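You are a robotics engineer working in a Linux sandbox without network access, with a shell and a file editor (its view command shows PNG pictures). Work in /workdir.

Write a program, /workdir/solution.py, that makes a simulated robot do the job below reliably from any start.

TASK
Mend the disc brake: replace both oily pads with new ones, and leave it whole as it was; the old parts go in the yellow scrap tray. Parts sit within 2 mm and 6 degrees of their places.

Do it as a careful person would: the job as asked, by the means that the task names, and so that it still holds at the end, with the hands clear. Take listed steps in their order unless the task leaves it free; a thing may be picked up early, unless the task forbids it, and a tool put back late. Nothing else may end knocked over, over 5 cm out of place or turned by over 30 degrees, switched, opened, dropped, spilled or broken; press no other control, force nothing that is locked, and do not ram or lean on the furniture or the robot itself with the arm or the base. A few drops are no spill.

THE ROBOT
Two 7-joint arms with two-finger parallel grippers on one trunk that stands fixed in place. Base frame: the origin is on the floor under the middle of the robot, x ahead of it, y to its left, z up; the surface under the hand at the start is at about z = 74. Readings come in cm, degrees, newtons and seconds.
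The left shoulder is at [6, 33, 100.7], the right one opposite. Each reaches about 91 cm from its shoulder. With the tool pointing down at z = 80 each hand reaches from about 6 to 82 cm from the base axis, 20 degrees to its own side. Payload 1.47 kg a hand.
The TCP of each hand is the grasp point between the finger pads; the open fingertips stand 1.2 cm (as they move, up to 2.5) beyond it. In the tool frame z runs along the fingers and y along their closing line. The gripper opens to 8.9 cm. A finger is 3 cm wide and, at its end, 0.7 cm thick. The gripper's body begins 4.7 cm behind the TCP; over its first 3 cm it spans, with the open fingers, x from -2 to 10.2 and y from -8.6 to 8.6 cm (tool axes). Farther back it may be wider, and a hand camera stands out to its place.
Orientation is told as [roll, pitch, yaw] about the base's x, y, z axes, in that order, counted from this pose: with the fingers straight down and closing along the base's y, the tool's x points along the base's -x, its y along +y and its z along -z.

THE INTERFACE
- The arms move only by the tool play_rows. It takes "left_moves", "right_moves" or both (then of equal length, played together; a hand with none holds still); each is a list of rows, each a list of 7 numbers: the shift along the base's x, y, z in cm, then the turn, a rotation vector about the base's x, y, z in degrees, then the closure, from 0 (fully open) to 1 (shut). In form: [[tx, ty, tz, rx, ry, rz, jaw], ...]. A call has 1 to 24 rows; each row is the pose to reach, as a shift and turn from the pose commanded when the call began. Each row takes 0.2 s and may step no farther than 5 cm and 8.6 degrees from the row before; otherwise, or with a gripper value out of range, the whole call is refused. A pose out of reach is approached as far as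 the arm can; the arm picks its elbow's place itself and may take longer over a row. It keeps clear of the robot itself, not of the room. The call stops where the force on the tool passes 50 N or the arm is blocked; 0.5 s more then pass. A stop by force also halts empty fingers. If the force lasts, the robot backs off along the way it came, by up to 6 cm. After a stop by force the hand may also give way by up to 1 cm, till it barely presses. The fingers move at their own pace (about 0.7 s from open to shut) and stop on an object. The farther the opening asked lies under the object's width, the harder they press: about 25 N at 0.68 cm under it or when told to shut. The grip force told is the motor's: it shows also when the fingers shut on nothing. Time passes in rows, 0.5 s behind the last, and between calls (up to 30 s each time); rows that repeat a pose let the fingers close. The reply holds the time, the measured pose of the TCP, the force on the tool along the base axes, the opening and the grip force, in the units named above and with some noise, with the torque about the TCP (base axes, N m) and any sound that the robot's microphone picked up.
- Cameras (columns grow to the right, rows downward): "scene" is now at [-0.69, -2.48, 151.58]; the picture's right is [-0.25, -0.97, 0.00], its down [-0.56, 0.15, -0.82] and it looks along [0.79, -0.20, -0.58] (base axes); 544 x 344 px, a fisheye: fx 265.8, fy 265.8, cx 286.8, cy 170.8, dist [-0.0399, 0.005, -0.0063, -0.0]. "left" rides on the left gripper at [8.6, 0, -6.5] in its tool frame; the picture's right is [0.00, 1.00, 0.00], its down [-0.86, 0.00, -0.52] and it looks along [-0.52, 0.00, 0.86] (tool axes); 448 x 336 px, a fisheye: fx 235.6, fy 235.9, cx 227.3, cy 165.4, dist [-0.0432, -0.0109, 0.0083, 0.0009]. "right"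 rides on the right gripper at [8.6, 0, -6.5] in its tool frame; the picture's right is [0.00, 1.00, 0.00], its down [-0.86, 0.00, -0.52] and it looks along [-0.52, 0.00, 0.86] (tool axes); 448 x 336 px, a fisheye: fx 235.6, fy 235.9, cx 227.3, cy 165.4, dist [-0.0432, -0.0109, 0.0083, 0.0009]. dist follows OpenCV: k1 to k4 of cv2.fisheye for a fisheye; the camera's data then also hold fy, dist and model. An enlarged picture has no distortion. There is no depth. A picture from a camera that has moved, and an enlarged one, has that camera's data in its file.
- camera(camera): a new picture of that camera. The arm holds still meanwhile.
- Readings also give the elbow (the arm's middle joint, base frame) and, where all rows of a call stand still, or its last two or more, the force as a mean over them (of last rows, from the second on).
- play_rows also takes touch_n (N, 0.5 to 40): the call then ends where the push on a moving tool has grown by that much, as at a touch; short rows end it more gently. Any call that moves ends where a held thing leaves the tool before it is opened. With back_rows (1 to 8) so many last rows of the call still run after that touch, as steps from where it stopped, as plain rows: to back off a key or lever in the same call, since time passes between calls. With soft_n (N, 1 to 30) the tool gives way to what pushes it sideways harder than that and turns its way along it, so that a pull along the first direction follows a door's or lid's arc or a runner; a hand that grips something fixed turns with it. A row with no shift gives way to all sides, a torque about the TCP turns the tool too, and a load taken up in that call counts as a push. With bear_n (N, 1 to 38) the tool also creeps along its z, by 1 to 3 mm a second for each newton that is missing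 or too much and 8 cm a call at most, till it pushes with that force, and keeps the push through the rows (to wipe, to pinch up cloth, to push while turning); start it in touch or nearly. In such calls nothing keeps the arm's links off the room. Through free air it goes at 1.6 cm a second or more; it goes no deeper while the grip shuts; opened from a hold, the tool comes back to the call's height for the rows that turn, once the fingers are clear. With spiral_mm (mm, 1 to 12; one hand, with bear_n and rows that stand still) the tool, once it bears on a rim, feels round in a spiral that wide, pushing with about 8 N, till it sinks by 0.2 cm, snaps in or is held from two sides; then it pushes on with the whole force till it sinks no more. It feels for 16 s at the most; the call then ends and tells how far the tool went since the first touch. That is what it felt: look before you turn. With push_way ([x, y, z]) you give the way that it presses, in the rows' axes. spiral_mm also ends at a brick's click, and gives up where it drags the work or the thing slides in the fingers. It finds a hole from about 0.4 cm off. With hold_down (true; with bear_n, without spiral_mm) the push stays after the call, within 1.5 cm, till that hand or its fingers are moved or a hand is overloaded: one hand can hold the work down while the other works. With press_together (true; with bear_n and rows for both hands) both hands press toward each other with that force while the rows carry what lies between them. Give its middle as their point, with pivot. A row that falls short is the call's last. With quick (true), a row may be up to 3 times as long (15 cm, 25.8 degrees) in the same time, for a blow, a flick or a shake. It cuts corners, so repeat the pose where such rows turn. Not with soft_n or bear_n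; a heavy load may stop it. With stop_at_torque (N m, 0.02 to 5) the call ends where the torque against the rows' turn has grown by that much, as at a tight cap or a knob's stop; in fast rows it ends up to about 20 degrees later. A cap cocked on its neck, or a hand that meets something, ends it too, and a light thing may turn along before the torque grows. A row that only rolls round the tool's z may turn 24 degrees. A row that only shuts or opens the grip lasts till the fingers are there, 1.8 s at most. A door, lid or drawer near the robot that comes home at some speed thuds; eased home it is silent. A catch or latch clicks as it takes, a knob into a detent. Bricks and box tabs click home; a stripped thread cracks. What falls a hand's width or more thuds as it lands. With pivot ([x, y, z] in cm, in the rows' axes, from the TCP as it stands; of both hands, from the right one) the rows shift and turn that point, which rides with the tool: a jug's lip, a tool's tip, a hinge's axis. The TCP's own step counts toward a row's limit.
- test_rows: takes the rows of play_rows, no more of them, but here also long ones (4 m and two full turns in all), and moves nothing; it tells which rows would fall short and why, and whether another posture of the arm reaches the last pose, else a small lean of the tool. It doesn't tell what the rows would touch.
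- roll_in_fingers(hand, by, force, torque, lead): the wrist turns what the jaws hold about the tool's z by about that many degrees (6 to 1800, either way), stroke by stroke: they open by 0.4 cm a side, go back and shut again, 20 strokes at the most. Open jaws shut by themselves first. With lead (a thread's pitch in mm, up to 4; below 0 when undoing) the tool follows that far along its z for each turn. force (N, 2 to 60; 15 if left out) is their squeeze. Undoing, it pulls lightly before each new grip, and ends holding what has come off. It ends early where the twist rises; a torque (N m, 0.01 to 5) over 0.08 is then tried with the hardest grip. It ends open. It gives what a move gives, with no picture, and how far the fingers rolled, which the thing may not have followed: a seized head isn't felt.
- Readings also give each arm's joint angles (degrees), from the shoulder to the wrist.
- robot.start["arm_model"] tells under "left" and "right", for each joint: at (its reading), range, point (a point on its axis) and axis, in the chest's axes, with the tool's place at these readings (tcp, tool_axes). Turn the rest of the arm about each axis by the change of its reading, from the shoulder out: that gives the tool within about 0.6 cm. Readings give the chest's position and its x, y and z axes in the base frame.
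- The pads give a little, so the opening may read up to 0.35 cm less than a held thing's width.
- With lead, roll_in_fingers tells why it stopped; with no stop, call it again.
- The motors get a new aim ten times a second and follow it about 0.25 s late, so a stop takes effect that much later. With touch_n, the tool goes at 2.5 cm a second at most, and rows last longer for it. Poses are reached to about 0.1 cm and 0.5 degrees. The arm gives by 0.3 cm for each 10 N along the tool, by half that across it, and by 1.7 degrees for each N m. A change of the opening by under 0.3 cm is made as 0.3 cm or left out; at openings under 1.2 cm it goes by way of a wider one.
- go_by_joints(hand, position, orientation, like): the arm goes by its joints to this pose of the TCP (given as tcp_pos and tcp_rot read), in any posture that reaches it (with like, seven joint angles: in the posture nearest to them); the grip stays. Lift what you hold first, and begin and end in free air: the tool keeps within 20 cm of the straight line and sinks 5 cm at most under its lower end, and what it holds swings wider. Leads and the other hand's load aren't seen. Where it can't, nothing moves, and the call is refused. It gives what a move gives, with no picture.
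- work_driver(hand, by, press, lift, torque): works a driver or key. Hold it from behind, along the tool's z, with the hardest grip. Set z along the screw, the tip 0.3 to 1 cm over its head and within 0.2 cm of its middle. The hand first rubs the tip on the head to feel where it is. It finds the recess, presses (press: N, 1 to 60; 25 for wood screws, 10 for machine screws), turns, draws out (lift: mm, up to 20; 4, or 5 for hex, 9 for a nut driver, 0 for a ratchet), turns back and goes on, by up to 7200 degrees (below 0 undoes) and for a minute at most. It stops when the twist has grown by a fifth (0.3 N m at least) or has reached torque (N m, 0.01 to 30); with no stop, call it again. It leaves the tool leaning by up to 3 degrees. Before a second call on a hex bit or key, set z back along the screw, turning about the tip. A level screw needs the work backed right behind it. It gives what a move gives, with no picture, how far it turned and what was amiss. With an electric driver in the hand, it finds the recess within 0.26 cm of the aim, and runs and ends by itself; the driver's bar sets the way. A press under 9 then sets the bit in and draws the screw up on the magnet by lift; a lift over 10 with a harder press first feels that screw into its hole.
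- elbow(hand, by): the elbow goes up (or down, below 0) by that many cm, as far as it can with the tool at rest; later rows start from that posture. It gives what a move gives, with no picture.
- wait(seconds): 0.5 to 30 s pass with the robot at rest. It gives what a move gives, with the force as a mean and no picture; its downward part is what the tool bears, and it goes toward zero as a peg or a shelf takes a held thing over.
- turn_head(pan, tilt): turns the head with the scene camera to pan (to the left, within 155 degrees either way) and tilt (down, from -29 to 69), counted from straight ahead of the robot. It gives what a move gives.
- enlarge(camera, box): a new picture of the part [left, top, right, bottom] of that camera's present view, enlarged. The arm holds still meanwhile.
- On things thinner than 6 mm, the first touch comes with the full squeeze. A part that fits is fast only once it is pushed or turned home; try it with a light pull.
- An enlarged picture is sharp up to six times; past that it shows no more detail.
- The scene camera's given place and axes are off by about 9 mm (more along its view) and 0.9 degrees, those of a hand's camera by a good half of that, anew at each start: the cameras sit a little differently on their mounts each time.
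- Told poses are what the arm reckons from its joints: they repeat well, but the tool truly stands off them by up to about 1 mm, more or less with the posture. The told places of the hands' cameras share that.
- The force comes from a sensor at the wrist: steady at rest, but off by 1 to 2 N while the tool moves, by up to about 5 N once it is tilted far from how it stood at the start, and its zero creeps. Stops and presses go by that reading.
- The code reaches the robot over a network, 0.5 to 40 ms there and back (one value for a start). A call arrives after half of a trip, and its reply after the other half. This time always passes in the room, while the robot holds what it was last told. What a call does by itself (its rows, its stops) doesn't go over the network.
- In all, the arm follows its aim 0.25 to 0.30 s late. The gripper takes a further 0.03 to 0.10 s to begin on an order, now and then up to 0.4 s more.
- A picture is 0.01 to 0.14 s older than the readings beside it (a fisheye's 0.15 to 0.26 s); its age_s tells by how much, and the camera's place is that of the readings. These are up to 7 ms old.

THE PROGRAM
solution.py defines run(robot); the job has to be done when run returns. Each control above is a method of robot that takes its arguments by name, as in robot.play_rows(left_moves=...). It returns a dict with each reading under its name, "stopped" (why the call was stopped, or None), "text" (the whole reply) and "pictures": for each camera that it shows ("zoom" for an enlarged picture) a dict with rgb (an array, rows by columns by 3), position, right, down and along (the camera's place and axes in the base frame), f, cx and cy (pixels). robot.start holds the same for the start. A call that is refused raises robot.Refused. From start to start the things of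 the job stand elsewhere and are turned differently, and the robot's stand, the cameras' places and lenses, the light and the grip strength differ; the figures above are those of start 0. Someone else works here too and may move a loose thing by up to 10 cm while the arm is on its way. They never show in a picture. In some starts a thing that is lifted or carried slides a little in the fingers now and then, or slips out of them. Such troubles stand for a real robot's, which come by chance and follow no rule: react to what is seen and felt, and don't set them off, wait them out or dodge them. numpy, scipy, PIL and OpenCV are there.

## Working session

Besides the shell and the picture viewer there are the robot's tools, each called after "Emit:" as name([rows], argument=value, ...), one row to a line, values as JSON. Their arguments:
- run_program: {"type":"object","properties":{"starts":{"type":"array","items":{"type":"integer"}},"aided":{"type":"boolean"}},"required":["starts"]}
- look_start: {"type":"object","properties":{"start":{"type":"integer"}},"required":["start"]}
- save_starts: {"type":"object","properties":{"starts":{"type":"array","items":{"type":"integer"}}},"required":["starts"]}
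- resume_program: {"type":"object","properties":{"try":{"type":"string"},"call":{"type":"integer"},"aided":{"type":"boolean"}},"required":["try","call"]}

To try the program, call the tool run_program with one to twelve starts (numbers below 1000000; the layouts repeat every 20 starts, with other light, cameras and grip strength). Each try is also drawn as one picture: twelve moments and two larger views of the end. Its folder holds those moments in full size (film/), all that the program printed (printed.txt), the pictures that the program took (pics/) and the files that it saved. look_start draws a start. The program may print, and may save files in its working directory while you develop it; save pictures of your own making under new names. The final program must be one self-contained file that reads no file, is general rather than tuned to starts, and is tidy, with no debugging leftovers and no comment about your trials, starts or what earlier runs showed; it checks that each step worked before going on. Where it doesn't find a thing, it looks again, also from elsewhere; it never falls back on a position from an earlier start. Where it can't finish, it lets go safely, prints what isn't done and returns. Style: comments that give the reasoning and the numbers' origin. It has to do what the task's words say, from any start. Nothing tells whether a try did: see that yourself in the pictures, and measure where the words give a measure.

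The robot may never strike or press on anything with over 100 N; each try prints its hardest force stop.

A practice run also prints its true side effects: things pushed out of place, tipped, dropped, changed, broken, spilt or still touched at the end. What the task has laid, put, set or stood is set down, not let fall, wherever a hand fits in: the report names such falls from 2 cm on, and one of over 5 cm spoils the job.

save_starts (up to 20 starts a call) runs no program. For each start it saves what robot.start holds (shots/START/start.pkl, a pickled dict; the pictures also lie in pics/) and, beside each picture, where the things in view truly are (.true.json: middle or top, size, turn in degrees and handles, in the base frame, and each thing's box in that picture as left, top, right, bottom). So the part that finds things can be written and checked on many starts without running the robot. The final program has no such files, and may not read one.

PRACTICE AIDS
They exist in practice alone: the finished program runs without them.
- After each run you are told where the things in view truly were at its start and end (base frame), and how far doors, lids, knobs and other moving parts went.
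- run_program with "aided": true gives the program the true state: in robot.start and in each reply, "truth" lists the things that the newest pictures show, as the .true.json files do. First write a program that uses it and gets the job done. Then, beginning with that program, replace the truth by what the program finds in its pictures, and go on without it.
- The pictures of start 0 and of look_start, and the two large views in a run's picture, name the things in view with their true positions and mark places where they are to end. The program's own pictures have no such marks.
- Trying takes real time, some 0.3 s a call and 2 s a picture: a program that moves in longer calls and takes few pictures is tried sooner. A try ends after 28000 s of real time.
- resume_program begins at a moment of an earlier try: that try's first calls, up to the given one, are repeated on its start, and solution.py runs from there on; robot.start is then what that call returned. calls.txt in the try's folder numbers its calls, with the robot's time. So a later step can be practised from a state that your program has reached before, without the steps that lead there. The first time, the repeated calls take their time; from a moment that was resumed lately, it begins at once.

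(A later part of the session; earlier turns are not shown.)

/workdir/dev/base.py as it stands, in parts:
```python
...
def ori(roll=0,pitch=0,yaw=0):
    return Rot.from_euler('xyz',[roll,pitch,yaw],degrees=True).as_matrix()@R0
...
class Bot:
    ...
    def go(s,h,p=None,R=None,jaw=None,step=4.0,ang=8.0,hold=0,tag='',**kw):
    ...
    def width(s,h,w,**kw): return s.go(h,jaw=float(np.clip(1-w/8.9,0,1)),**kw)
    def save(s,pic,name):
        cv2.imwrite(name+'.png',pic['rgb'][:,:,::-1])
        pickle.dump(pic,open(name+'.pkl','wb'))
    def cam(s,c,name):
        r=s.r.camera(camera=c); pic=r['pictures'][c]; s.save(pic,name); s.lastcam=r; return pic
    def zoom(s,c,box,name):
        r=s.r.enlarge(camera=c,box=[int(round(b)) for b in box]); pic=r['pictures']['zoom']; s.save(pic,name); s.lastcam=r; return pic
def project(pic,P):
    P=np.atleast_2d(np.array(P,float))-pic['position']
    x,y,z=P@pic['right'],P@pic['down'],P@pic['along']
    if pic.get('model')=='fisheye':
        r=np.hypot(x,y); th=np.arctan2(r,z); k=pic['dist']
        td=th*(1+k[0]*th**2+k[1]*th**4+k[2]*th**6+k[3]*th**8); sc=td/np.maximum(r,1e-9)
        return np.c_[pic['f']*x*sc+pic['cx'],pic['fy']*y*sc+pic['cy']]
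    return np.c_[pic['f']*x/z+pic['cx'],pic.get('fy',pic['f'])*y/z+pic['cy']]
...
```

Emit:
run_program(starts=[0], aided=true)

```text
start 0: the program ran to its end; ended at 31 s after 35 calls; force stops 0; side effects: none; picture: runs/003_start0/film.png
truly, at the start (base frame, cm): new silver pad middle [45.5, 19.0, 77.3], turned -90.0 degrees; new silver pad middle [45.5, 13.0, 77.3], turned 90.0 degrees; pad pin middle [45.5, 1.7, 82.3], turned 0.0 degrees; oily pad middle [45.5, 2.5, 81.9], turned -90.0 degrees; oily pad middle [45.5, 1.5, 81.9], turned 90.0 degrees; scrap tray top [44.5, -14.5, 75.3], turned -90.0 degrees; yellow scrap tray middle [44.5, -14.5, 75.9], turned -90.0 degrees; brake caliper middle [45.5, 2.0, 78.8], turned -90.0 degrees; brake board middle [43.5, 2.0, 75.1], turned -90.0 degrees; brake leaflet middle [68.6, 2.9, 87.3], turned -89.0 degrees; green lead middle [58.7, -41.0, 74.3]
truly, at the end (base frame, cm): new silver pad middle [45.5, 19.0, 77.3], turned -90.0 degrees; new silver pad middle [45.5, 13.0, 77.3], turned 90.0 degrees; pad pin middle [45.5, 1.7, 82.3], turned 0.0 degrees; oily pad middle [45.5, 2.5, 81.9], turned -90.0 degrees; oily pad middle [45.5, 1.5, 81.9], turned 90.0 degrees; scrap tray top [44.5, -14.5, 75.3], turned -90.0 degrees; yellow scrap tray middle [44.5, -14.5, 75.9], turned -90.0 degrees; brake caliper middle [45.5, 2.0, 78.8], turned -90.0 degrees; brake board middle [43.5, 2.0, 75.1], turned -90.0 degrees; brake leaflet middle [68.6, 2.9, 87.3], turned -89.0 degrees; green lead middle [58.7, -41.0, 74.3]
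'chest axes', 'head pan, tilt', 'truth', 'pictures'])
 right t 3.4 p [34.99, -31.98, 105.0] r [0.0, 0.0, 0.0] F [-0.6, 0.0, 0.0] T [0.0, -0.09, 0.0] w 8.87 g 0.0 stop None cmd [ 35. -32. 105.] []
 left t 4.7 p [34.97, 36.01, 105.05] r [-0.2, -0.4, 0.1] F [0.1, 0.3, 0.3] T [-0.04, 0.02, -0.01] w 8.87 g 0.0 stop None cmd [ 35.  36. 105.] []
{'position': array([ -1.19,   0.48, 150.01]), 'right': array([ 0.0532, -0.9986,  0.    ]), 'down': array([-0.7056, -0.0376, -0.7076]), 'along': array([ 0.7066,  0.0376, -0.7066]), 'f': 909.7, 'cx': 259.7, 'cy': 323.2, 'age_s': 0.173, 'rgb': (544, 544, 3)}
3.42 times; it has an f, cx and cy of its own
 right t 8.0 p [40.06, -0.12, 104.95] r [0.2, -29.8, -0.2] F [-0.4, -0.3, -0.3] T [0.05, -0.07, 0.03] w 8.87 g 0.0 stop None cmd [ 40.   0. 105.] []
 right t 9.6 p [40.02, 1.91, 98.0] r [0.0, -0.1, 0.0] F [-0.5, -0.1, -0.5] T [-0.01, -0.08, 0.0] w 8.87 g 0.1 stop None cmd [40.  2. 98.] []
 right t 11.5 p [44.94, 1.96, 90.01] r [0.0, -0.1, 0.0] F [-0.1, -0.2, -0.1] T [0.03, -0.02, 0.0] w 8.87 g 0.1 stop None cmd [45.  2. 90.] []
{'position': array([36.24,  1.92, 96.48]), 'right': array([ 3.e-04,  1.e+00, -2.e-04]), 'down': array([ 8.548e-01, -1.000e-04,  5.190e-01]), 'along': array([ 5.190e-01, -3.000e-04, -8.548e-01]), 'f': 712.9, 'cx': 221.3, 'cy': 229.9, 'age_s': 0.228, 'rgb': (448, 448, 3)}
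 right t 13.1 p [50.0, 1.93, 93.03] r [-0.1, 31.1, 0.0] F [-0.4, -0.6, 0.1] T [0.05, -0.06, -0.04] w 8.87 g 0.0 stop None cmd [50.  2. 93.] []
 right t 14.6 p [44.96, -3.03, 92.05] r [0.1, 0.2, -0.2] F [0.4, -0.6, -0.3] T [0.08, 0.03, -0.01] w 8.87 g 0.2 stop None cmd [45. -3. 92.] []
 right t 19.4 p [45.49, -3.05, 88.6] r [2.5, -17.5, 76.1] F [0.1, -0.4, 0.0] T [0.06, 0.02, 0.01] w 8.87 g 0.0 stop None cmd [45.5 -3.  88. ] []
 right t 22.4 p [39.9, -25.01, 105.62] r [-2.7, 2.1, -13.1] F [-0.1, -0.1, -0.3] T [0.02, 0.0, 0.0] w 8.87 g 0.1 stop None cmd [ 40. -25. 105.] []
 left t 24.6 p [45.51, 16.02, 88.05] r [0.1, 0.1, 0.1] F [0.5, -0.2, 0.2] T [0.02, 0.05, 0.0] w 8.87 g 0.0 stop None cmd [45.5 16.  88. ] []
 left t 27.4 p [45.49, 8.6, 87.96] r [-2.7, -17.0, -72.8] F [0.2, 0.6, 0.2] T [-0.06, 0.02, 0.0] w 8.87 g 0.1 stop None cmd [45.5  7.  88. ] []
 left t 29.0 p [45.44, 24.72, 83.97] r [0.2, -7.2, -43.4] F [0.4, 0.6, 0.2] T [-0.06, 0.06, -0.01] w 8.87 g 0.1 stop None cmd [45.5 23.  84. ] []
 left t 31.2 p [45.5, 24.66, 100.05] r [3.1, 2.4, 16.5] F [0.3, -0.1, 0.1] T [0.01, 0.04, 0.0] w 8.87 g 0.1 stop None cmd [ 45.5  23.  100. ] []
```

```bash
cd /workdir && ls runs/003_start0 runs/003_start0/pics; head -c 2500 runs/003_start0/printed.txt | tail -c 1200; cat runs/003_start0/calls.txt | head -8
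cat > dev/mont.py <<'EOF'
import sys,cv2,numpy as np
out,cols,scale=sys.argv[1],int(sys.argv[2]),float(sys.argv[3]); fs=sys.argv[4:]
ims=[cv2.imread(f) for f in fs]
ims=[cv2.resize(i,None,fx=scale,fy=scale,interpolation=cv2.INTER_CUBIC if scale>1 else cv2.INTER_AREA) for i in ims]
H=max(i.shape[0] for i in ims);W=max(i.shape[1] for i in ims)
rows=-(-len(ims)//cols); M=np.zeros((rows*H,cols*W,3),np.uint8)
for k,i in enumerate(ims):
    cv2.putText(i,'/'.join(fs[k].split('/')[-2:])[-32:],(3,12),0,.4,(255,255,255),1)
    M[k//cols*H:k//cols*H+i.shape[0],k%cols*W:k%cols*W+i.shape[1]]=i
cv2.imwrite(out,M)
EOF
cd runs/003_start0; python3 ../../dev/mont.py ../../pics/m.png 3 1.1 leaf.png leaf0.png leaf1.png leaf2.png leaf3.png leaf4.png;  python3 ../../dev/mont.py ../../pics/m2.png 3 1.2 cal_a.png cal_b.png cal_c.png cal_d.png new_a.png new_b.png
```

```text
runs/003_start0:
cal_a.pkl
cal_a.png
cal_b.pkl
cal_b.png
cal_c.pkl
cal_c.png
cal_d.pkl
cal_d.png
cal_scene.pkl
cal_scene.png
calls.txt
film
film.png
l_a.pkl
l_a.png
l_c.pkl
l_c.png
l_d.pkl
l_d.png
leaf.pkl
leaf.png
leaf0.pkl
leaf0.png
leaf1.pkl
leaf1.png
leaf2.pkl
leaf2.png
leaf3.pkl
leaf3.png
leaf4.pkl
leaf4.png
new_a.pkl
new_a.png
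new_b.pkl
new_b.png
pics
printed.txt
r_a.pkl
r_a.png
r_b.pkl
r_b.png
r_c.pkl
r_c.png
r_leaf.pkl
r_leaf.png
s0.pkl
s0.png
solution.py

runs/003_start0/pics:
000_left.json
000_left.png
000_right.json
000_right.png
000_scene.json
000_scene.png
004_scene.json
004_scene.png
005_zoom.json
005_zoom.png
006_zoom.json
006_zoom.png
008_right.json
008_right.png
009_zoom.json
009_zoom.png
010_zoom.json
010_zoom.png
011_zoom.json
011_zoom.png
012_zoom.json
012_zoom.png
013_zoom.json
013_zoom.png
017_right.json
017_right.png
018_zoom.json
018_zoom.png
020_right.json
020_right.png
021_zoom.json
021_zoom.png
025_right.json
025_right.png
026_zoom.json
026_zoom.png
030_left.json
030_left.png
031_zoom.json
031_zoom.png
033_left.json
033_left.png
034_zoom.json
034_zoom.png
036_left.json
036_left.png
037_zoom.json
037_zoom.png
 'green lead', 'centre': [58.7, -41.0, 74.3], 'corners': [[51.3, -38.9, 74.2], [51.1, -42.6, 74.2], [68.1, -44.0, 74.6], [68.1, -38.0, 74.6]], 'top_z': 74.7}]
time_s: 1.3
left_tcp_pos: [45.98, 27.15, 103.06]
left_tcp_rot: [-0.1, -0.1, 0.1]
left_force: [0.0, -0.1, -0.1]
left_ft_torque: [0.01, 0.0, 0.0]
left_width: 8.87
left_grasp_force: 0.2
left_joint angles: [90.6, -42.8, -61.2, 119.0, -36.7, 85.9, -139.5]
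left_elbow: [10.8, 50.99, 123.91]
right_tcp_pos: [42.35, -18.64, 106.95]
right_tcp_rot: [0.0, 0.0, 0.0]
right_force: [-0.2, -0.1, 0.0]
right_ft_torque: [0.02, -0.03, 0.0]
right_width: 8.87
right_grasp_force: 0.1
right_joint angles: [93.7, -35.5, -53.6, 116.0, -27.9, 87.4, -132.6]
right_elbow: [11.2, -47.22, 126.39]
chest position: [0.02, 0.01, 100.71]
chest axes: [[1.0, 0.0, 0.0], [0.0, 1.0, 0.0], [0.0, 0.0, 1.0]]
head pan, tilt: [3.0, 45.0]
dict_keys(['stopped', 'text', 'time_s', 'left_tcp_pos', 'left_tcp_rot', 'left_force', 'left_ft_torque', 'left_width', 'left_grasp_force', 'left_joint angles', 'left_elbow', 'right_tcp_pos', 'right_tcp_rot', 'right_force', 'right_ft_torque', 'right_width', 'right_grasp_force', 'right_joint angles', 'right_elbow', 'chest position', 'chest axes'1 1.3 s turn_head
2 3.4 s play_rows
3 4.7 s play_rows
4 4.7 s camera
5 4.8 s enlarge
6 4.9 s enlarge
7 8.0 s play_rows
8 8.0 s camera
```

View /workdir/pics/m.png

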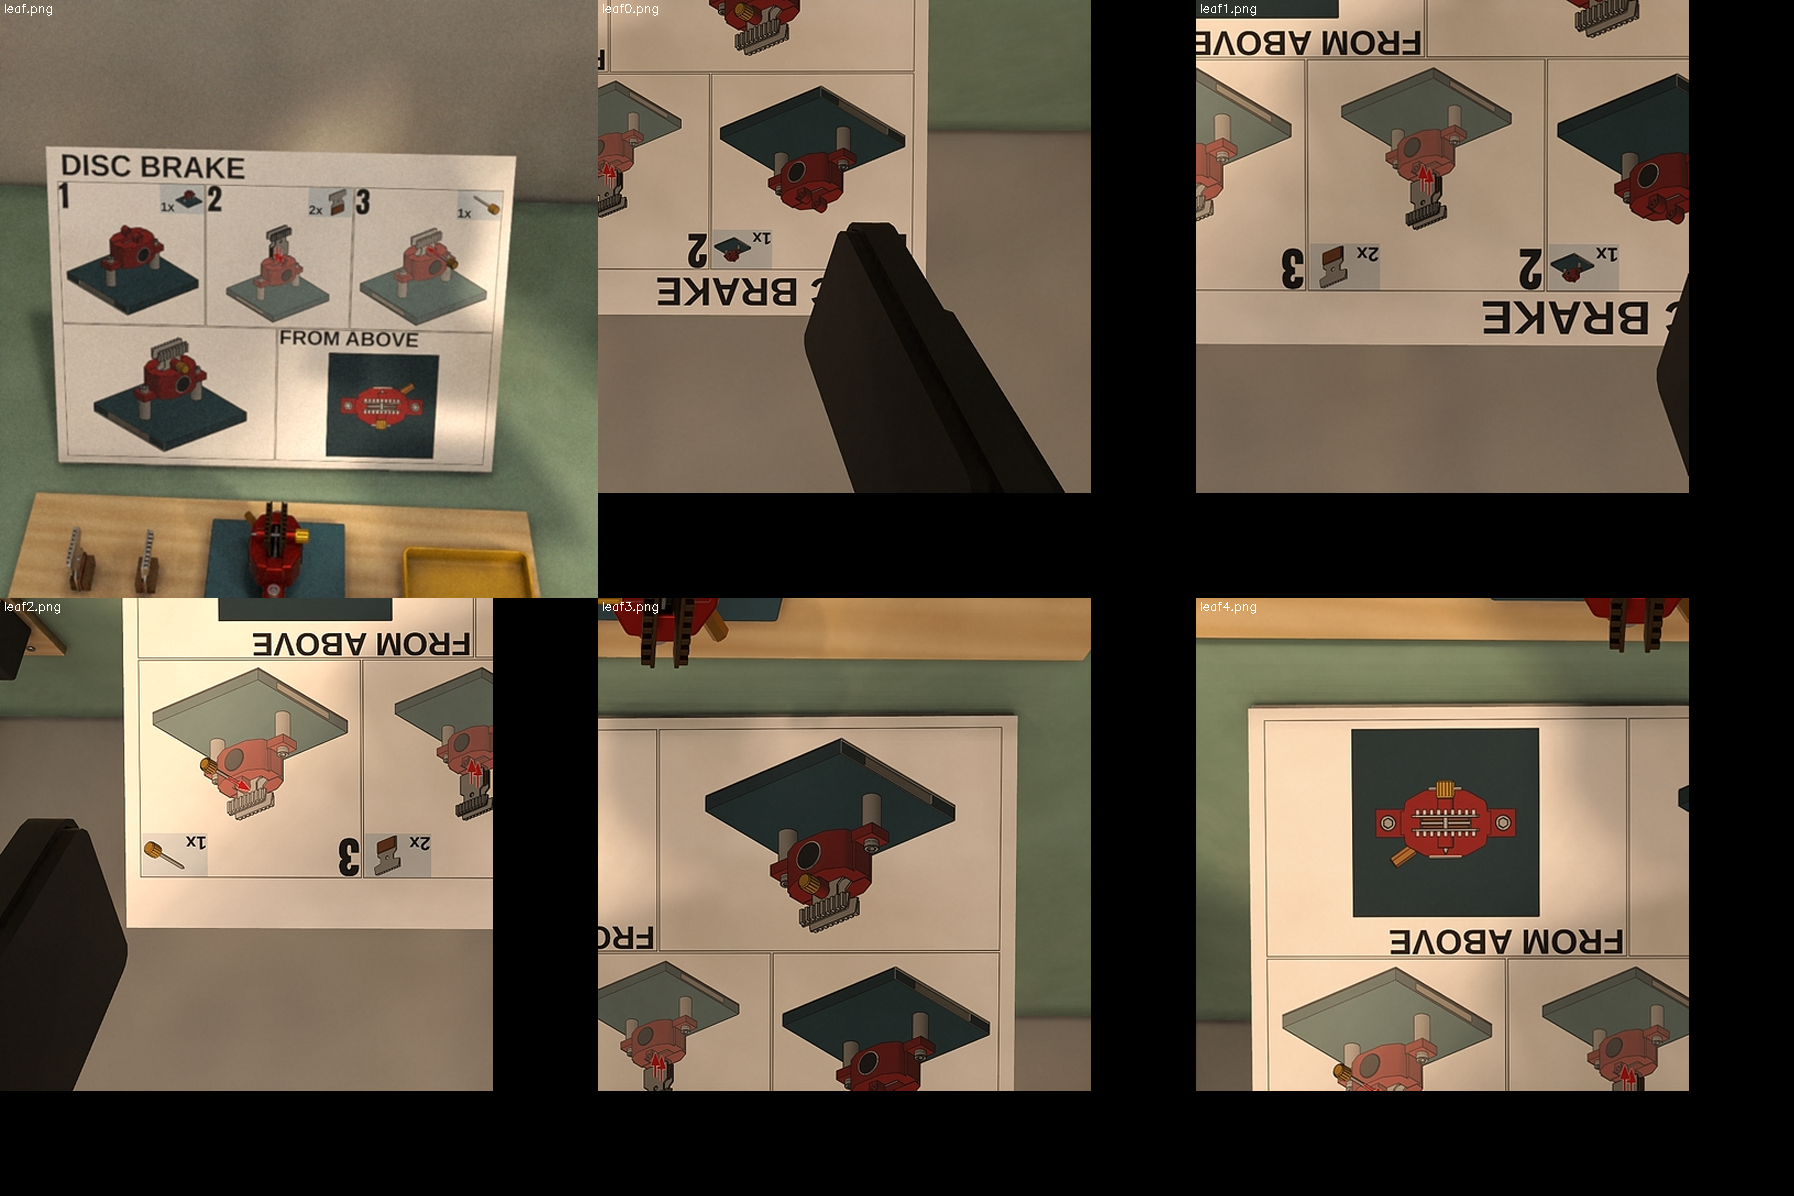

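View /workdir/pics/m2.png

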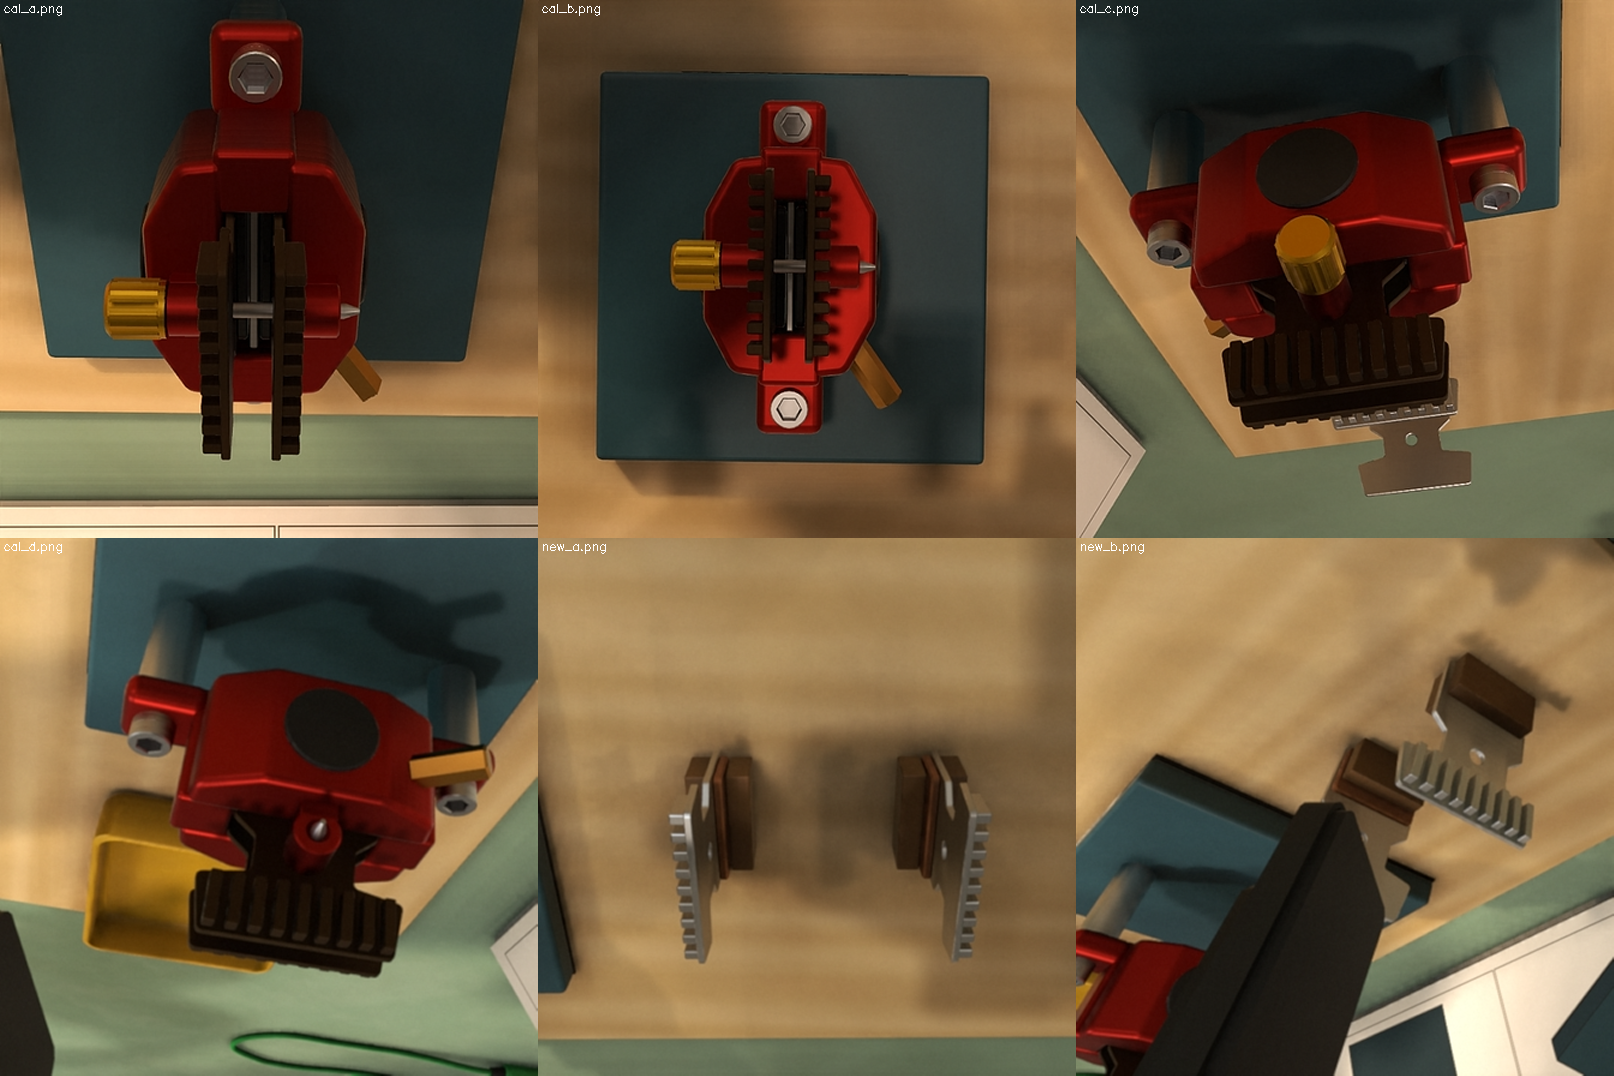

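```bash
cd /workdir && cat >> dev/base.py <<'EOF'
def camof(b,h):
    R=ori(*b.last[h+'_tcp_rot']); p=np.array(b.last[h+'_tcp_pos'])
    q=dict(b.r.start['pictures'][h]) if h in b.r.start.get('pictures',{}) else dict(f=235.6,fy=235.9,cx=227.3,cy=165.4,dist=[-0.0432,-0.0109,0.0083,0.0009],model='fisheye')
    q.update(position=p+R@[8.6,0,-6.5],right=R@[0,1,0],down=R@[-.856,0,-.517],along=R@[-.517,0,.856]); return q
def zat(b,c,P,half,name,pic=None):
    if pic is None: pic=camof(b,c)
    u=project(pic,P)[0]; W,H=(544,344) if c=='scene' else (448,336)
    u=np.clip(u,[half,half],[W-half,H-half])
    z=b.zoom(c,[u[0]-half,u[1]-half,u[0]+half,u[1]+half],name)
    if c!='scene':
        z['tcp']=np.array(b.lastcam.get(c+'_tcp_pos',b.last[c+'_tcp_pos'])); z['rot']=np.array(b.lastcam.get(c+'_tcp_rot',b.last[c+'_tcp_rot'])); z['hand']=c; b.save(z,name)
    return z
def lookpose(target,dist,yaw,elev):
    """TCP pose whose camera looks at target from dist; elev = view angle from vertical"""
    R=ori(0,31.1-elev,yaw); al=R@[-.517,0,.856]
    return np.array(target)-dist*al-R@[8.6,0,-6.5],R
def rotz(a): return Rot.from_euler('z',a,degrees=True).as_matrix()
EOF
sed -i 's/s.p\[h\]=np.array(s.last\[h+._tcp_pos.\],float); s.R\[h\]=ori(\*s.last\[h+._tcp_rot.\]); break/&/' dev/base.py
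cat > dev/e2.py <<'EOF'
def run(robot):
    b=Bot(robot)
    b.go('right',[40,-30,105],ori())
    b.go('left',*lookpose([52,0,92],19,-35,88)); print(b.last['text'])
    for i,(yaw,w) in enumerate([(-35,8.9),(-35,4.2),(-35,1.0),(-125,4.2)]):
        b.go('right',[54,-6,93] if i in (0,3) else None,ori(0,0,yaw)+0 if i<3 else b.R['right'])
        if i==0:
            pass
        if i==3:
            b.go('right',[58,-10,100]); b.go('right',None,ori(0,0,-125))
            b.go('right',[54,-6,93])
        b.width('right',w,hold=5)
        if i==0: b.cam('left','full%d'%i)
        zat(b,'left',b.p['right']+[0,0,1],90 if i==0 else 55,'fing%d'%i)
    b.cam('left','full3')
    b.cam('right','own42')
    b.width('right',1.0,hold=5)
    zat(b,'right',b.p['right'],50,'own10')
    b.width('right',0,hold=5)
    zat(b,'left',b.p['right']+[0,0,1],55,'fing4')
    print(b.lastcam.keys())
    b.go('right',[58,-10,100]); b.go('right',[40,-30,105],ori(0,0,-90))
    C=np.array([45.5,2,80.])
    b.go('left',[42,12,105],ori())
    for i,(d,yaw,el,half) in enumerate([(20,0,0,95),(18,0,0,50),(20,0,31,95),(20,0,65,70),(20,45,45,80),(20,90,31,95),(20,90,65,70),(20,90,0,95),(20,150,20,95)]):
        b.go('left',*lookpose(C,d,yaw,el),hold=2); print(b.last['left_joint angles'])
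        zat(b,'left',C,half,'cl%d'%i)
    b.go('left',[42,20,105],ori(0,0,90))
    C=np.array([45.5,13,77.5])
    for i,(C,d,yaw,el,half) in enumerate([((45.5,16,77.5),16,0,0,70),((45.5,13,77.5),17,0,60,45),((45.5,19,77.5),17,0,60,45),((45.5,19,77.5),17,90,40,45),((45.5,19,77.5),17,-50,55,45)]):
        b.go('left',b.p['left']+[0,0,6])
        b.go('left',*lookpose(C,d,yaw,el),hold=2); print(b.last['left_joint angles'])
        zat(b,'left',C,half,'np%d'%i)
EOF
cat dev/base.py dev/e2.py > solution.py; python3 - <<'EOF'
exec(open('/workdir/dev/base.py').read())
print(lookpose([52,0,92],19,-35,88)[0])
for d,yaw,el in [(20,0,0),(18,0,0),(20,0,65),(20,90,65)]: print(lookpose([45.5,2,80],d,yaw,el)[0])
for C,d,yaw,el,h in [((45.5,16,77.5),16,0,0,70),((45.5,13,77.5),17,0,60,45),((45.5,19,77.5),17,90,40,45),((45.5,19,77.5),17,-50,55,45)]: print(lookpose(C,d,yaw,el)[0])
EOF
```

```text
[44.75266021  5.07464195 96.30760956]
[49.49567923  2.         89.99232443]
[49.49675433  2.         87.99229972]
[38.13252557  2.         87.84425398]
[45.5        -5.36747443 87.84425398]
[49.49782944 16.         83.49227501]
[41.44314745 13.         84.4579    ]
[45.5        17.56754755 85.42581258]
[43.29202838 21.63135811 84.78500109]
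```

```bash
cd /workdir && sed -i 's/lookpose(\[52,0,92\],19,-35,88)/lookpose([54,-6,93],25,-35,88)/; s/b.go(.right.,\[40,-30,105\],ori(0,0,-90))/b.go("right",[35,-44,105],ori(0,0,-90))/; s/90 if i==0 else 55/70 if i==0 else 42/; s/\[0,0,1\],55,.fing4./[0,0,1],42,"fing4"/' dev/e2.py && cat dev/base.py dev/e2.py > solution.py
```

```text
(no output)
```

Emit:
run_program(starts=[0])

```text
start 0: the program ran to its end; ended at 73 s after 61 calls; force stops 0; side effects: none; picture: runs/004_start0/film.png
truly, at the start (base frame, cm): new silver pad middle [45.5, 19.0, 77.3], turned -90.0 degrees; new silver pad middle [45.5, 13.0, 77.3], turned 90.0 degrees; pad pin middle [45.5, 1.7, 82.3], turned 0.0 degrees; oily pad middle [45.5, 2.5, 81.9], turned -90.0 degrees; oily pad middle [45.5, 1.5, 81.9], turned 90.0 degrees; scrap tray top [44.5, -14.5, 75.3], turned -90.0 degrees; yellow scrap tray middle [44.5, -14.5, 75.9], turned -90.0 degrees; brake caliper middle [45.5, 2.0, 78.8], turned -90.0 degrees; brake board middle [43.5, 2.0, 75.1], turned -90.0 degrees; brake leaflet middle [68.6, 2.9, 87.3], turned -89.0 degrees; green lead middle [58.7, -41.0, 74.3]
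truly, at the end (base frame, cm): new silver pad middle [45.5, 19.0, 77.3], turned -90.0 degrees; new silver pad middle [45.5, 13.0, 77.3], turned 90.0 degrees; pad pin middle [45.5, 1.7, 82.3], turned 0.0 degrees; oily pad middle [45.5, 2.5, 81.9], turned -90.0 degrees; oily pad middle [45.5, 1.5, 81.9], turned 90.0 degrees; scrap tray top [44.5, -14.5, 75.3], turned -90.0 degrees; brake caliper middle [45.5, 2.0, 78.8], turned -90.0 degrees; brake board middle [43.5, 2.0, 75.1], turned -90.0 degrees; brake leaflet middle [68.6, 2.9, 87.3], turned -89.0 degrees; yellow scrap tray middle [44.5, -14.5, 75.9], turned -90.0 degrees; green lead middle [58.7, -41.0, 74.3]; red lead middle [58.7, -53.4, 74.3]; yellow lead middle [58.7, -65.8, 74.3]
28 90.62] []
[93.2, 20.9, -58.9, 112.3, 21.3, 58.2, -65.7]
 left t 45.0 p [45.51, -5.36, 87.82] r [0.0, -33.7, 89.8] F [0.1, -0.1, 0.0] T [-0.02, 0.02, 0.0] w 8.87 g 0.1 stop None cmd [45.5  -5.37 87.84] []
[82.5, 54.6, -50.7, 69.7, 13.3, 93.2, -53.5]
 left t 47.8 p [45.55, 5.97, 89.99] r [-0.4, 31.1, 89.6] F [0.0, -0.3, 0.1] T [0.05, -0.01, 0.01] w 8.87 g 0.0 stop None cmd [45.5   6.   89.99] []
[82.7, 0.7, -57.3, 133.7, 46.2, 41.0, -99.2]
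 left t 50.4 p [45.26, 2.13, 90.72] r [-0.1, 10.9, 149.9] F [0.2, -0.1, 0.0] T [0.02, 0.02, 0.0] w 8.87 g 0.0 stop None cmd [45.21  2.17 90.76] []
[82.4, 3.9, -44.0, 127.3, 1.6, 39.0, 7.5]
 left t 52.8 p [42.01, 19.99, 104.98] r [0.1, 0.1, 90.1] F [0.2, -0.2, 0.1] T [0.03, 0.03, 0.0] w 8.87 g 0.1 stop None cmd [ 42.  20. 105.] []
 left t 53.7 p [41.98, 20.0, 111.01] r [0.1, 0.1, 90.1] F [0.0, 0.0, -0.1] T [-0.01, -0.01, 0.0] w 8.87 g 0.1 stop None cmd [ 42.  20. 111.] []
 left t 57.0 p [49.54, 16.01, 83.48] r [-0.1, 31.1, -0.2] F [0.4, 0.2, 0.2] T [-0.06, 0.04, 0.01] w 8.87 g 0.0 stop None cmd [49.5  16.   83.49] []
[147.5, -59.8, -109.3, 92.2, -35.7, 93.4, -133.7]
 left t 58.0 p [49.51, 15.95, 89.5] r [-0.2, 31.0, -0.1] F [0.3, 0.1, 0.1] T [-0.04, 0.03, 0.0] w 8.87 g 0.1 stop None cmd [49.5  16.   89.49] []
 left t 60.6 p [41.44, 12.94, 84.39] r [0.0, -28.8, -0.2] F [0.5, -0.1, -0.3] T [0.03, 0.04, 0.01] w 8.87 g 0.1 stop None cmd [41.44 13.   84.46] []
[103.4, -24.9, -72.6, 152.4, -82.9, 36.4, -82.0]
 left t 61.5 p [41.4, 13.03, 90.45] r [-0.1, -28.8, -0.2] F [0.2, -0.4, -0.2] T [0.06, 0.02, 0.03] w 8.87 g 0.0 stop None cmd [41.44 13.   90.46] []
 left t 63.1 p [41.45, 19.01, 84.47] r [0.0, -28.8, -0.2] F [0.2, -0.1, -0.3] T [0.02, 0.0, 0.02] w 8.87 g 0.0 stop None cmd [41.44 19.   84.46] []
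[89.0, -36.6, -69.8, 158.3, -89.4, 40.5, -89.3]
 left t 64.2 p [41.42, 19.02, 90.5] r [0.0, -28.8, -0.1] F [0.2, -0.1, 0.0] T [0.02, 0.03, 0.01] w 8.87 g 0.0 stop None cmd [41.44 19.   90.46] []
 left t 67.6 p [45.56, 17.58, 85.41] r [0.2, -8.9, 89.8] F [-0.1, -0.1, 0.0] T [0.0, -0.01, -0.01] w 8.87 g 0.0 stop None cmd [45.5  17.57 85.43] []
[130.8, -14.7, -104.3, 131.1, -28.1, 53.1, -45.0]
 left t 68.7 p [45.53, 17.57, 91.41] r [0.1, -8.9, 89.8] F [0.0, -0.2, -0.4] T [0.02, -0.01, 0.0] w 8.87 g 0.1 stop None cmd [45.5  17.57 91.43] []
 left t 73.2 p [43.32, 21.61, 84.79] r [0.0, -23.9, -50.1] F [0.2, -0.3, -0.2] T [0.05, 0.0, 0.02] w 8.87 g 0.0 stop None cmd [43.29 21.63 84.79] []
[86.1, -59.0, -84.1, 153.2, -73.9, 41.4, -171.2]
```

```bash
cd /workdir/runs/004_start0; python3 ../../dev/mont.py ../../pics/m.png 4 1 fing0.png fing1.png fing2.png fing3.png fing4.png own42.png own10.png full3.png;  python3 ../../dev/mont.py ../../pics/m2.png 4 1 cl1.png cl3.png cl6.png cl4.png np0.png np1.png np3.png np4.png
```

```text
(no output)
```

View /workdir/pics/m.png

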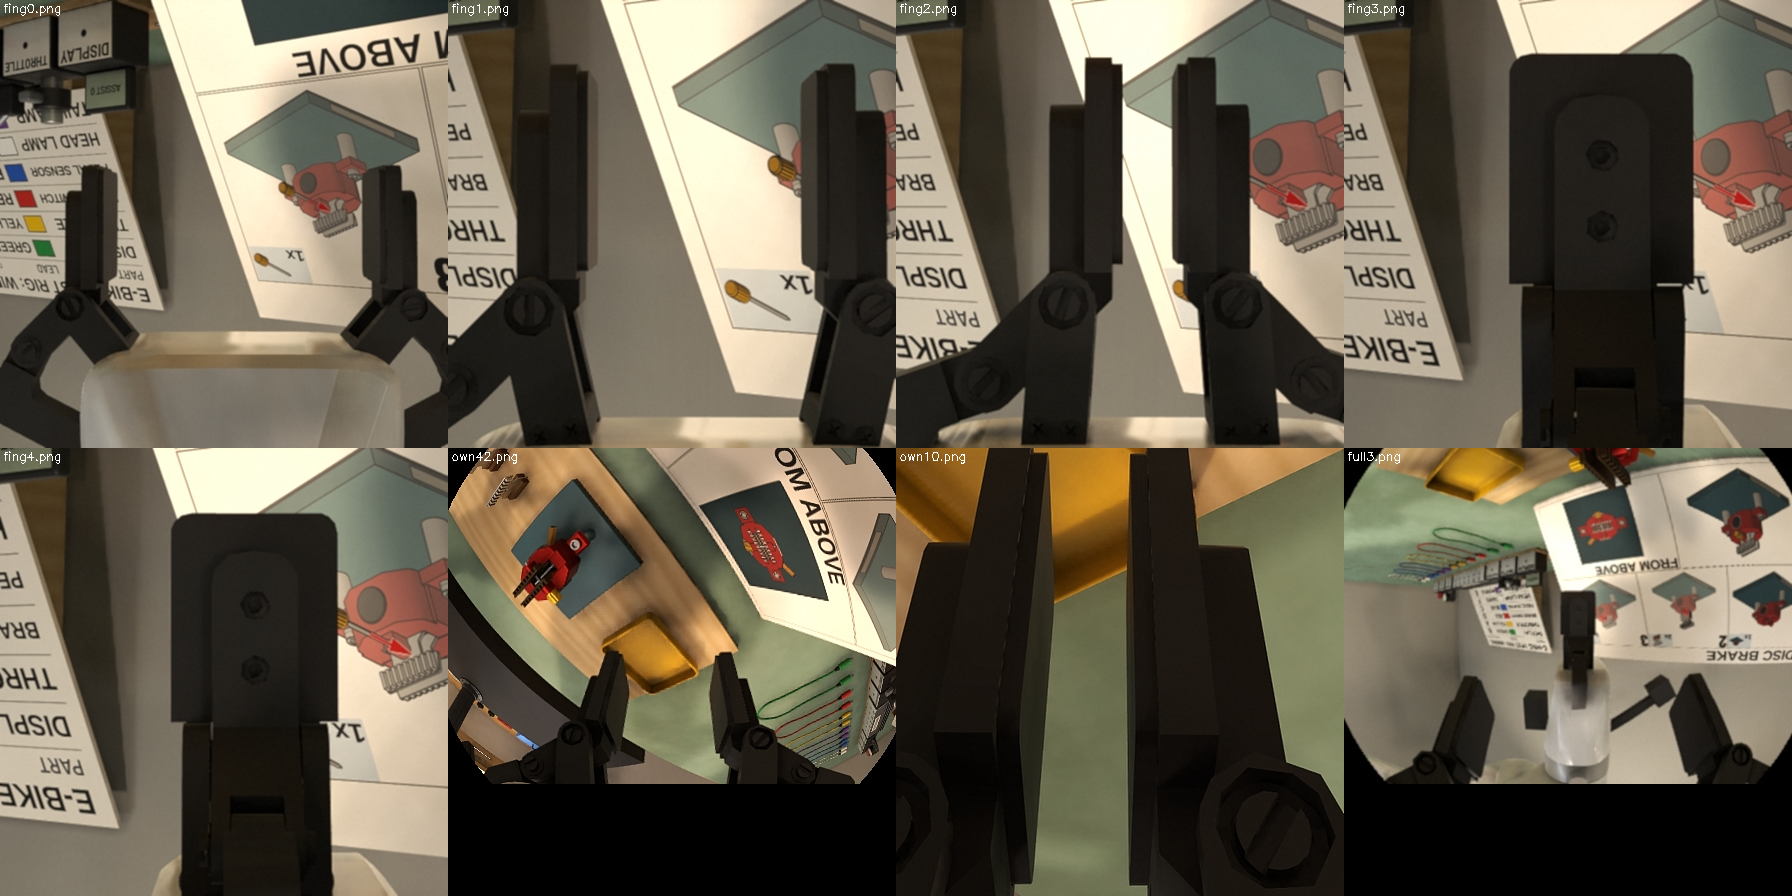

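View /workdir/pics/m2.png

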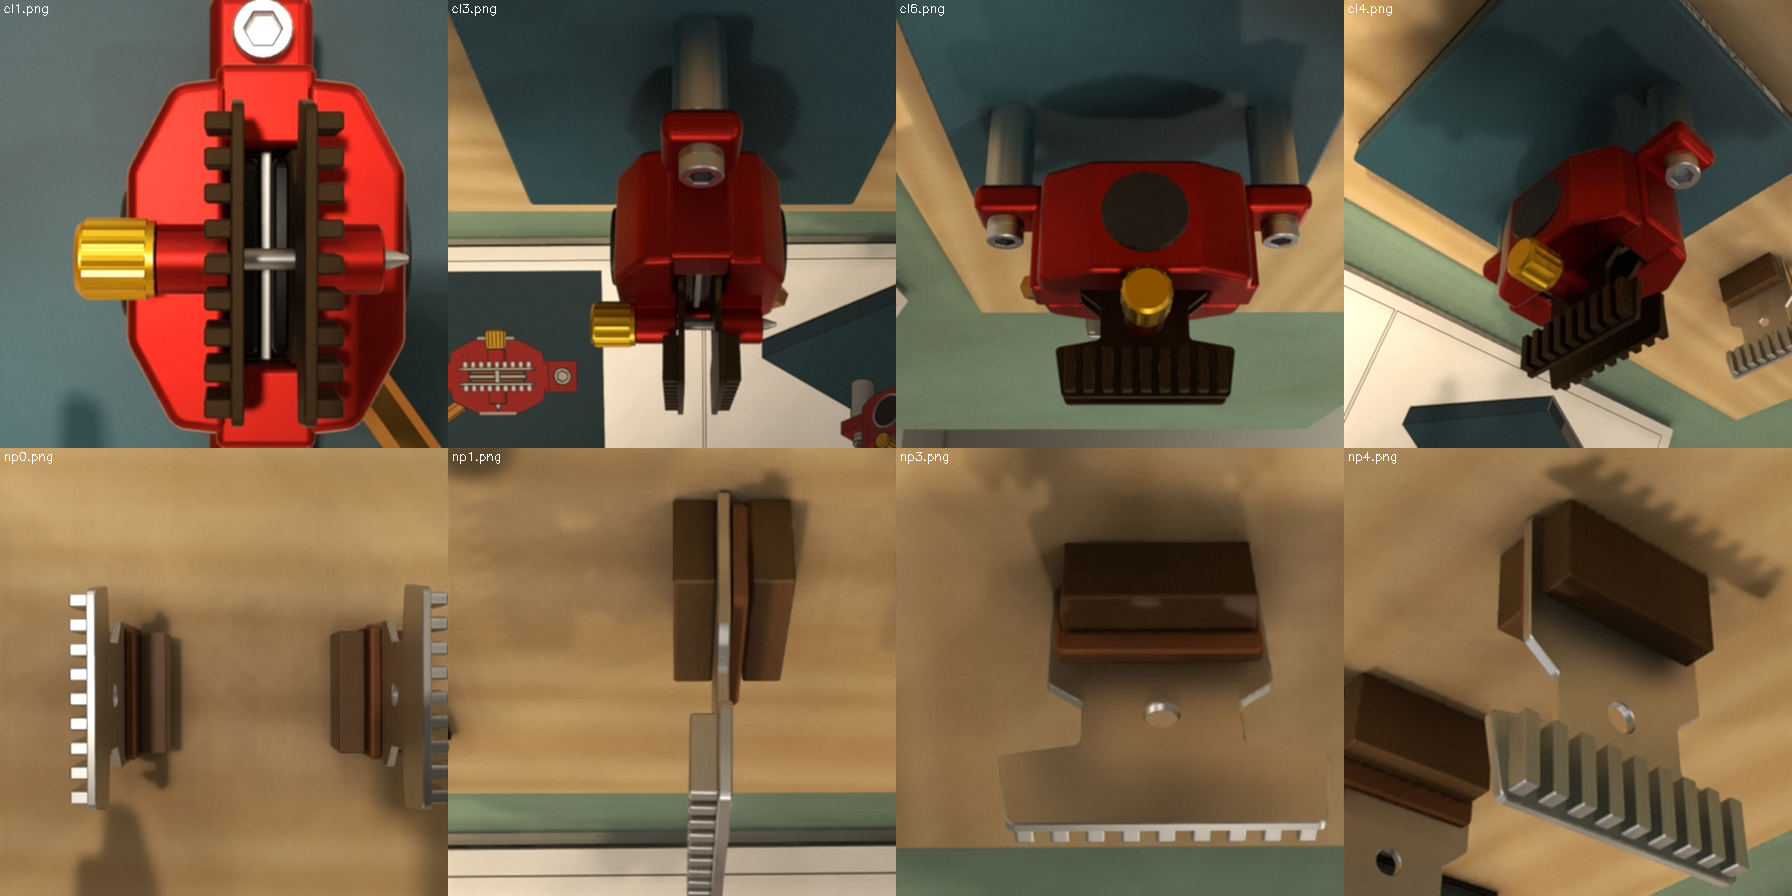

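```bash
cd /workdir && cat > dev/cal.py <<'EOF'
import sys; sys.path.insert(0,'/workdir/dev')
from base import *
from scipy.optimize import least_squares
from scipy.ndimage import map_coordinates
def load(run,n): return pickle.load(open(f'/workdir/runs/{run}/{n}.pkl','rb'))
def corr(pic,he):
    q=dict(pic); A=np.c_[pic['right'],pic['down'],pic['along']]
    u,_,vt=np.linalg.svd(A); A=u@vt
    B=A@Rot.from_rotvec(he[3:],degrees=True).as_matrix()
    q.update(position=pic['position']+A@he[:3],right=B[:,0],down=B[:,1],along=B[:,2]); return q
def ray(pic,uv):
    uv=np.atleast_2d(uv).astype(float)
    d=np.outer((uv[:,0]-pic['cx'])/pic['f'],pic['right'])+np.outer((uv[:,1]-pic['cy'])/pic['f'],pic['down'])+pic['along']
    return d
def onplane(pic,uv,ax,val):
    d=ray(pic,uv); t=(val-pic['position'][ax])/d[:,ax]; return pic['position']+d*t[:,None]
def plate_pts(pose,cam,th=0.8):
    x,y,z,yaw=pose; R=rotz(yaw); c=R.T@(cam-[x,y,z]); P=[];N=[]
    for n in ([1,0,0],[-1,0,0],[0,1,0],[0,-1,0]):
        n=np.array(n,float); t=np.array([-n[1],n[0],0])
        low=c@n>6
        for s in np.linspace(-5.4,5.4,25):
            P.append(6*n+s*t+[0,0,-th if low else 0]); N.append(n)
    return np.array(P),np.array(N)
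def edge(img,u,n,rng):
    s=np.arange(-rng,rng+.01,.5); t=np.c_[-n[:,1],n[:,0]]
    prof=0
    for o in(-2,0,2):
        q=u[:,None]+s[None,:,None]*n[:,None]+o*t[:,None]
        prof=prof+map_coordinates(img,[q[...,1],q[...,0]],order=1,mode='nearest')/3
    g=np.gradient(prof,axis=1)*2; k=np.clip(g.argmax(1),1,len(s)-2); i=np.arange(len(u))
    a,b,c=g[i,k-1],g[i,k],g[i,k+1]
    off=s[k]+.25*(a-c)/np.minimum(a-2*b+c,-1e-6)
    return u+np.clip(off,-rng,rng)[:,None]*n,b
def calibrate(pics,pose0,th=0.8,verbose=True):
    x=np.r_[pose0,np.zeros(6),th]
    feats=[cv2.GaussianBlur(p['rgb'].astype(np.float32)@np.array([1,0,-.6],np.float32),(0,0),1.0) for p in pics]
    for rng in (30,15,6,4,3):
        obs=[]
        for p,F in zip(pics,feats):
            q=corr(p,x[4:10]); P,N=plate_pts(x[:4],q['position'],1); R=rotz(x[3])
            W=(P*[1,1,x[10]])@R.T+x[:3]; u=project(q,W); T=np.c_[-N[:,1],N[:,0],N[:,2]]@R.T
            t=project(q,W+.1*T)-u; t/=np.linalg.norm(t,axis=1)[:,None]; n=np.c_[t[:,1],-t[:,0]]
            n*=np.sign(((project(q,W+.1*N@R.T)-u)*n).sum(1))[:,None]
            e,g=edge(F,u,n,rng); ok=(g>4)&(e>3).all(1)&(e<444).all(1)&(u>0).all(1)&(u<447).all(1)
            obs.append((P[ok],e[ok],n[ok]))
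        def res(x,split=False):
            r=[((project(corr(p,x[4:10]),(P*[1,1,x[10]])@rotz(x[3]).T+x[:3])-e)*n).sum(1) for p,(P,e,n) in zip(pics,obs)]
            return r if split else np.concatenate(r+[x[4:7]*.2,x[7:10]*.2,[(x[10]-th)*1]])
        x=least_squares(res,x,loss='cauchy',f_scale=max(.5,rng/8)).x
    if verbose: print(np.round(x,3),[ (len(r),round(float(np.median(abs(r))),2)) for r in res(x,True)])
    return x
if __name__=='__main__':
    R='004_start0'
    for sel in ([0,2,4,5,7,8],[0,2,3,4,5,6,7,8],[0,2,5],[2,5,7],[2,5,8],[0,5,8]):
        x=calibrate([load(R,'cl%d'%i) for i in sel],[45.5,2,75.7,0])
EOF
python3 dev/cal.py
```

```text
[45.648  1.979 75.856 -0.151 -0.582 -0.505  1.051 -0.314 -0.164  0.264
  1.18 ] [(100, 0.57), (88, 0.19), (56, 0.5), (84, 0.3), (100, 0.12), (96, 0.17)]
[ 4.5643e+01  1.9740e+00  7.5881e+01 -6.6000e-02 -5.8600e-01 -4.8500e-01
  1.0210e+00 -2.6800e-01 -1.5100e-01  1.9500e-01  1.2320e+00] [(100, 0.57), (88, 0.12), (44, 0.24), (55, 0.7), (84, 0.22), (39, 1.08), (100, 0.19), (96, 0.12)]
[ 4.5754e+01  1.8520e+00  7.5888e+01 -6.7800e-01 -7.3300e-01 -3.6600e-01
  1.0940e+00 -2.0300e-01 -1.5200e-01  8.5700e-01  5.9000e-02] [(100, 0.14), (88, 0.15), (85, 0.14)]
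[ 4.5757e+01  1.8520e+00  7.5461e+01  2.5700e-01 -7.2300e-01 -6.2600e-01
  1.4410e+00 -3.1600e-01 -6.6000e-02 -1.3800e-01  1.4100e-01] [(88, 0.12), (85, 0.11), (100, 0.12)]
[45.774  1.859 74.956  8.506 -1.62  -0.863  1.874 -0.448  2.903 -7.888
  0.625] [(88, 0.16), (85, 0.17), (96, 0.09)]
[45.621  1.994 75.698 -0.641 -0.483 -0.5    1.226 -0.224 -0.408  0.668
  0.981] [(100, 0.33), (85, 0.09), (96, 0.23)]
```

```bash
cd /workdir && cat > dev/t1.py <<'EOF'
from cal import *
np.set_printoptions(suppress=True,linewidth=150)
R='004_start0'
pics=[load(R,'cl%d'%i) for i in [0,2,4,5,7,8]]
x=calibrate(pics,[45.5,2,75.9,0],1.0)
ims=[]
for p in pics:
    q=corr(p,x[4:10]); im=cv2.convertScaleAbs(p['rgb'][:,:,::-1],alpha=1.4); im=cv2.resize(im,None,fx=1.4,fy=1.4,interpolation=cv2.INTER_CUBIC)
    P,N=plate_pts(x[:4],q['position'],x[10])
    for u in project(q,P@rotz(x[3]).T+x[:3]): cv2.circle(im,tuple(np.int32((u+.5)*1.4*16-8)),16,(255,0,255),-1,cv2.LINE_AA,4)
    ims.append(im)
cv2.imwrite('/workdir/pics/m.png',np.vstack([np.hstack(ims[:3]),np.hstack(ims[3:])]))
EOF
cd dev; python3 t1.py
```

```text
[45.648  1.979 75.856 -0.151 -0.582 -0.505  1.051 -0.315 -0.164  0.264  1.18 ] [(100, 0.57), (88, 0.19), (56, 0.5), (84, 0.3), (100, 0.12), (96, 0.17)]
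```

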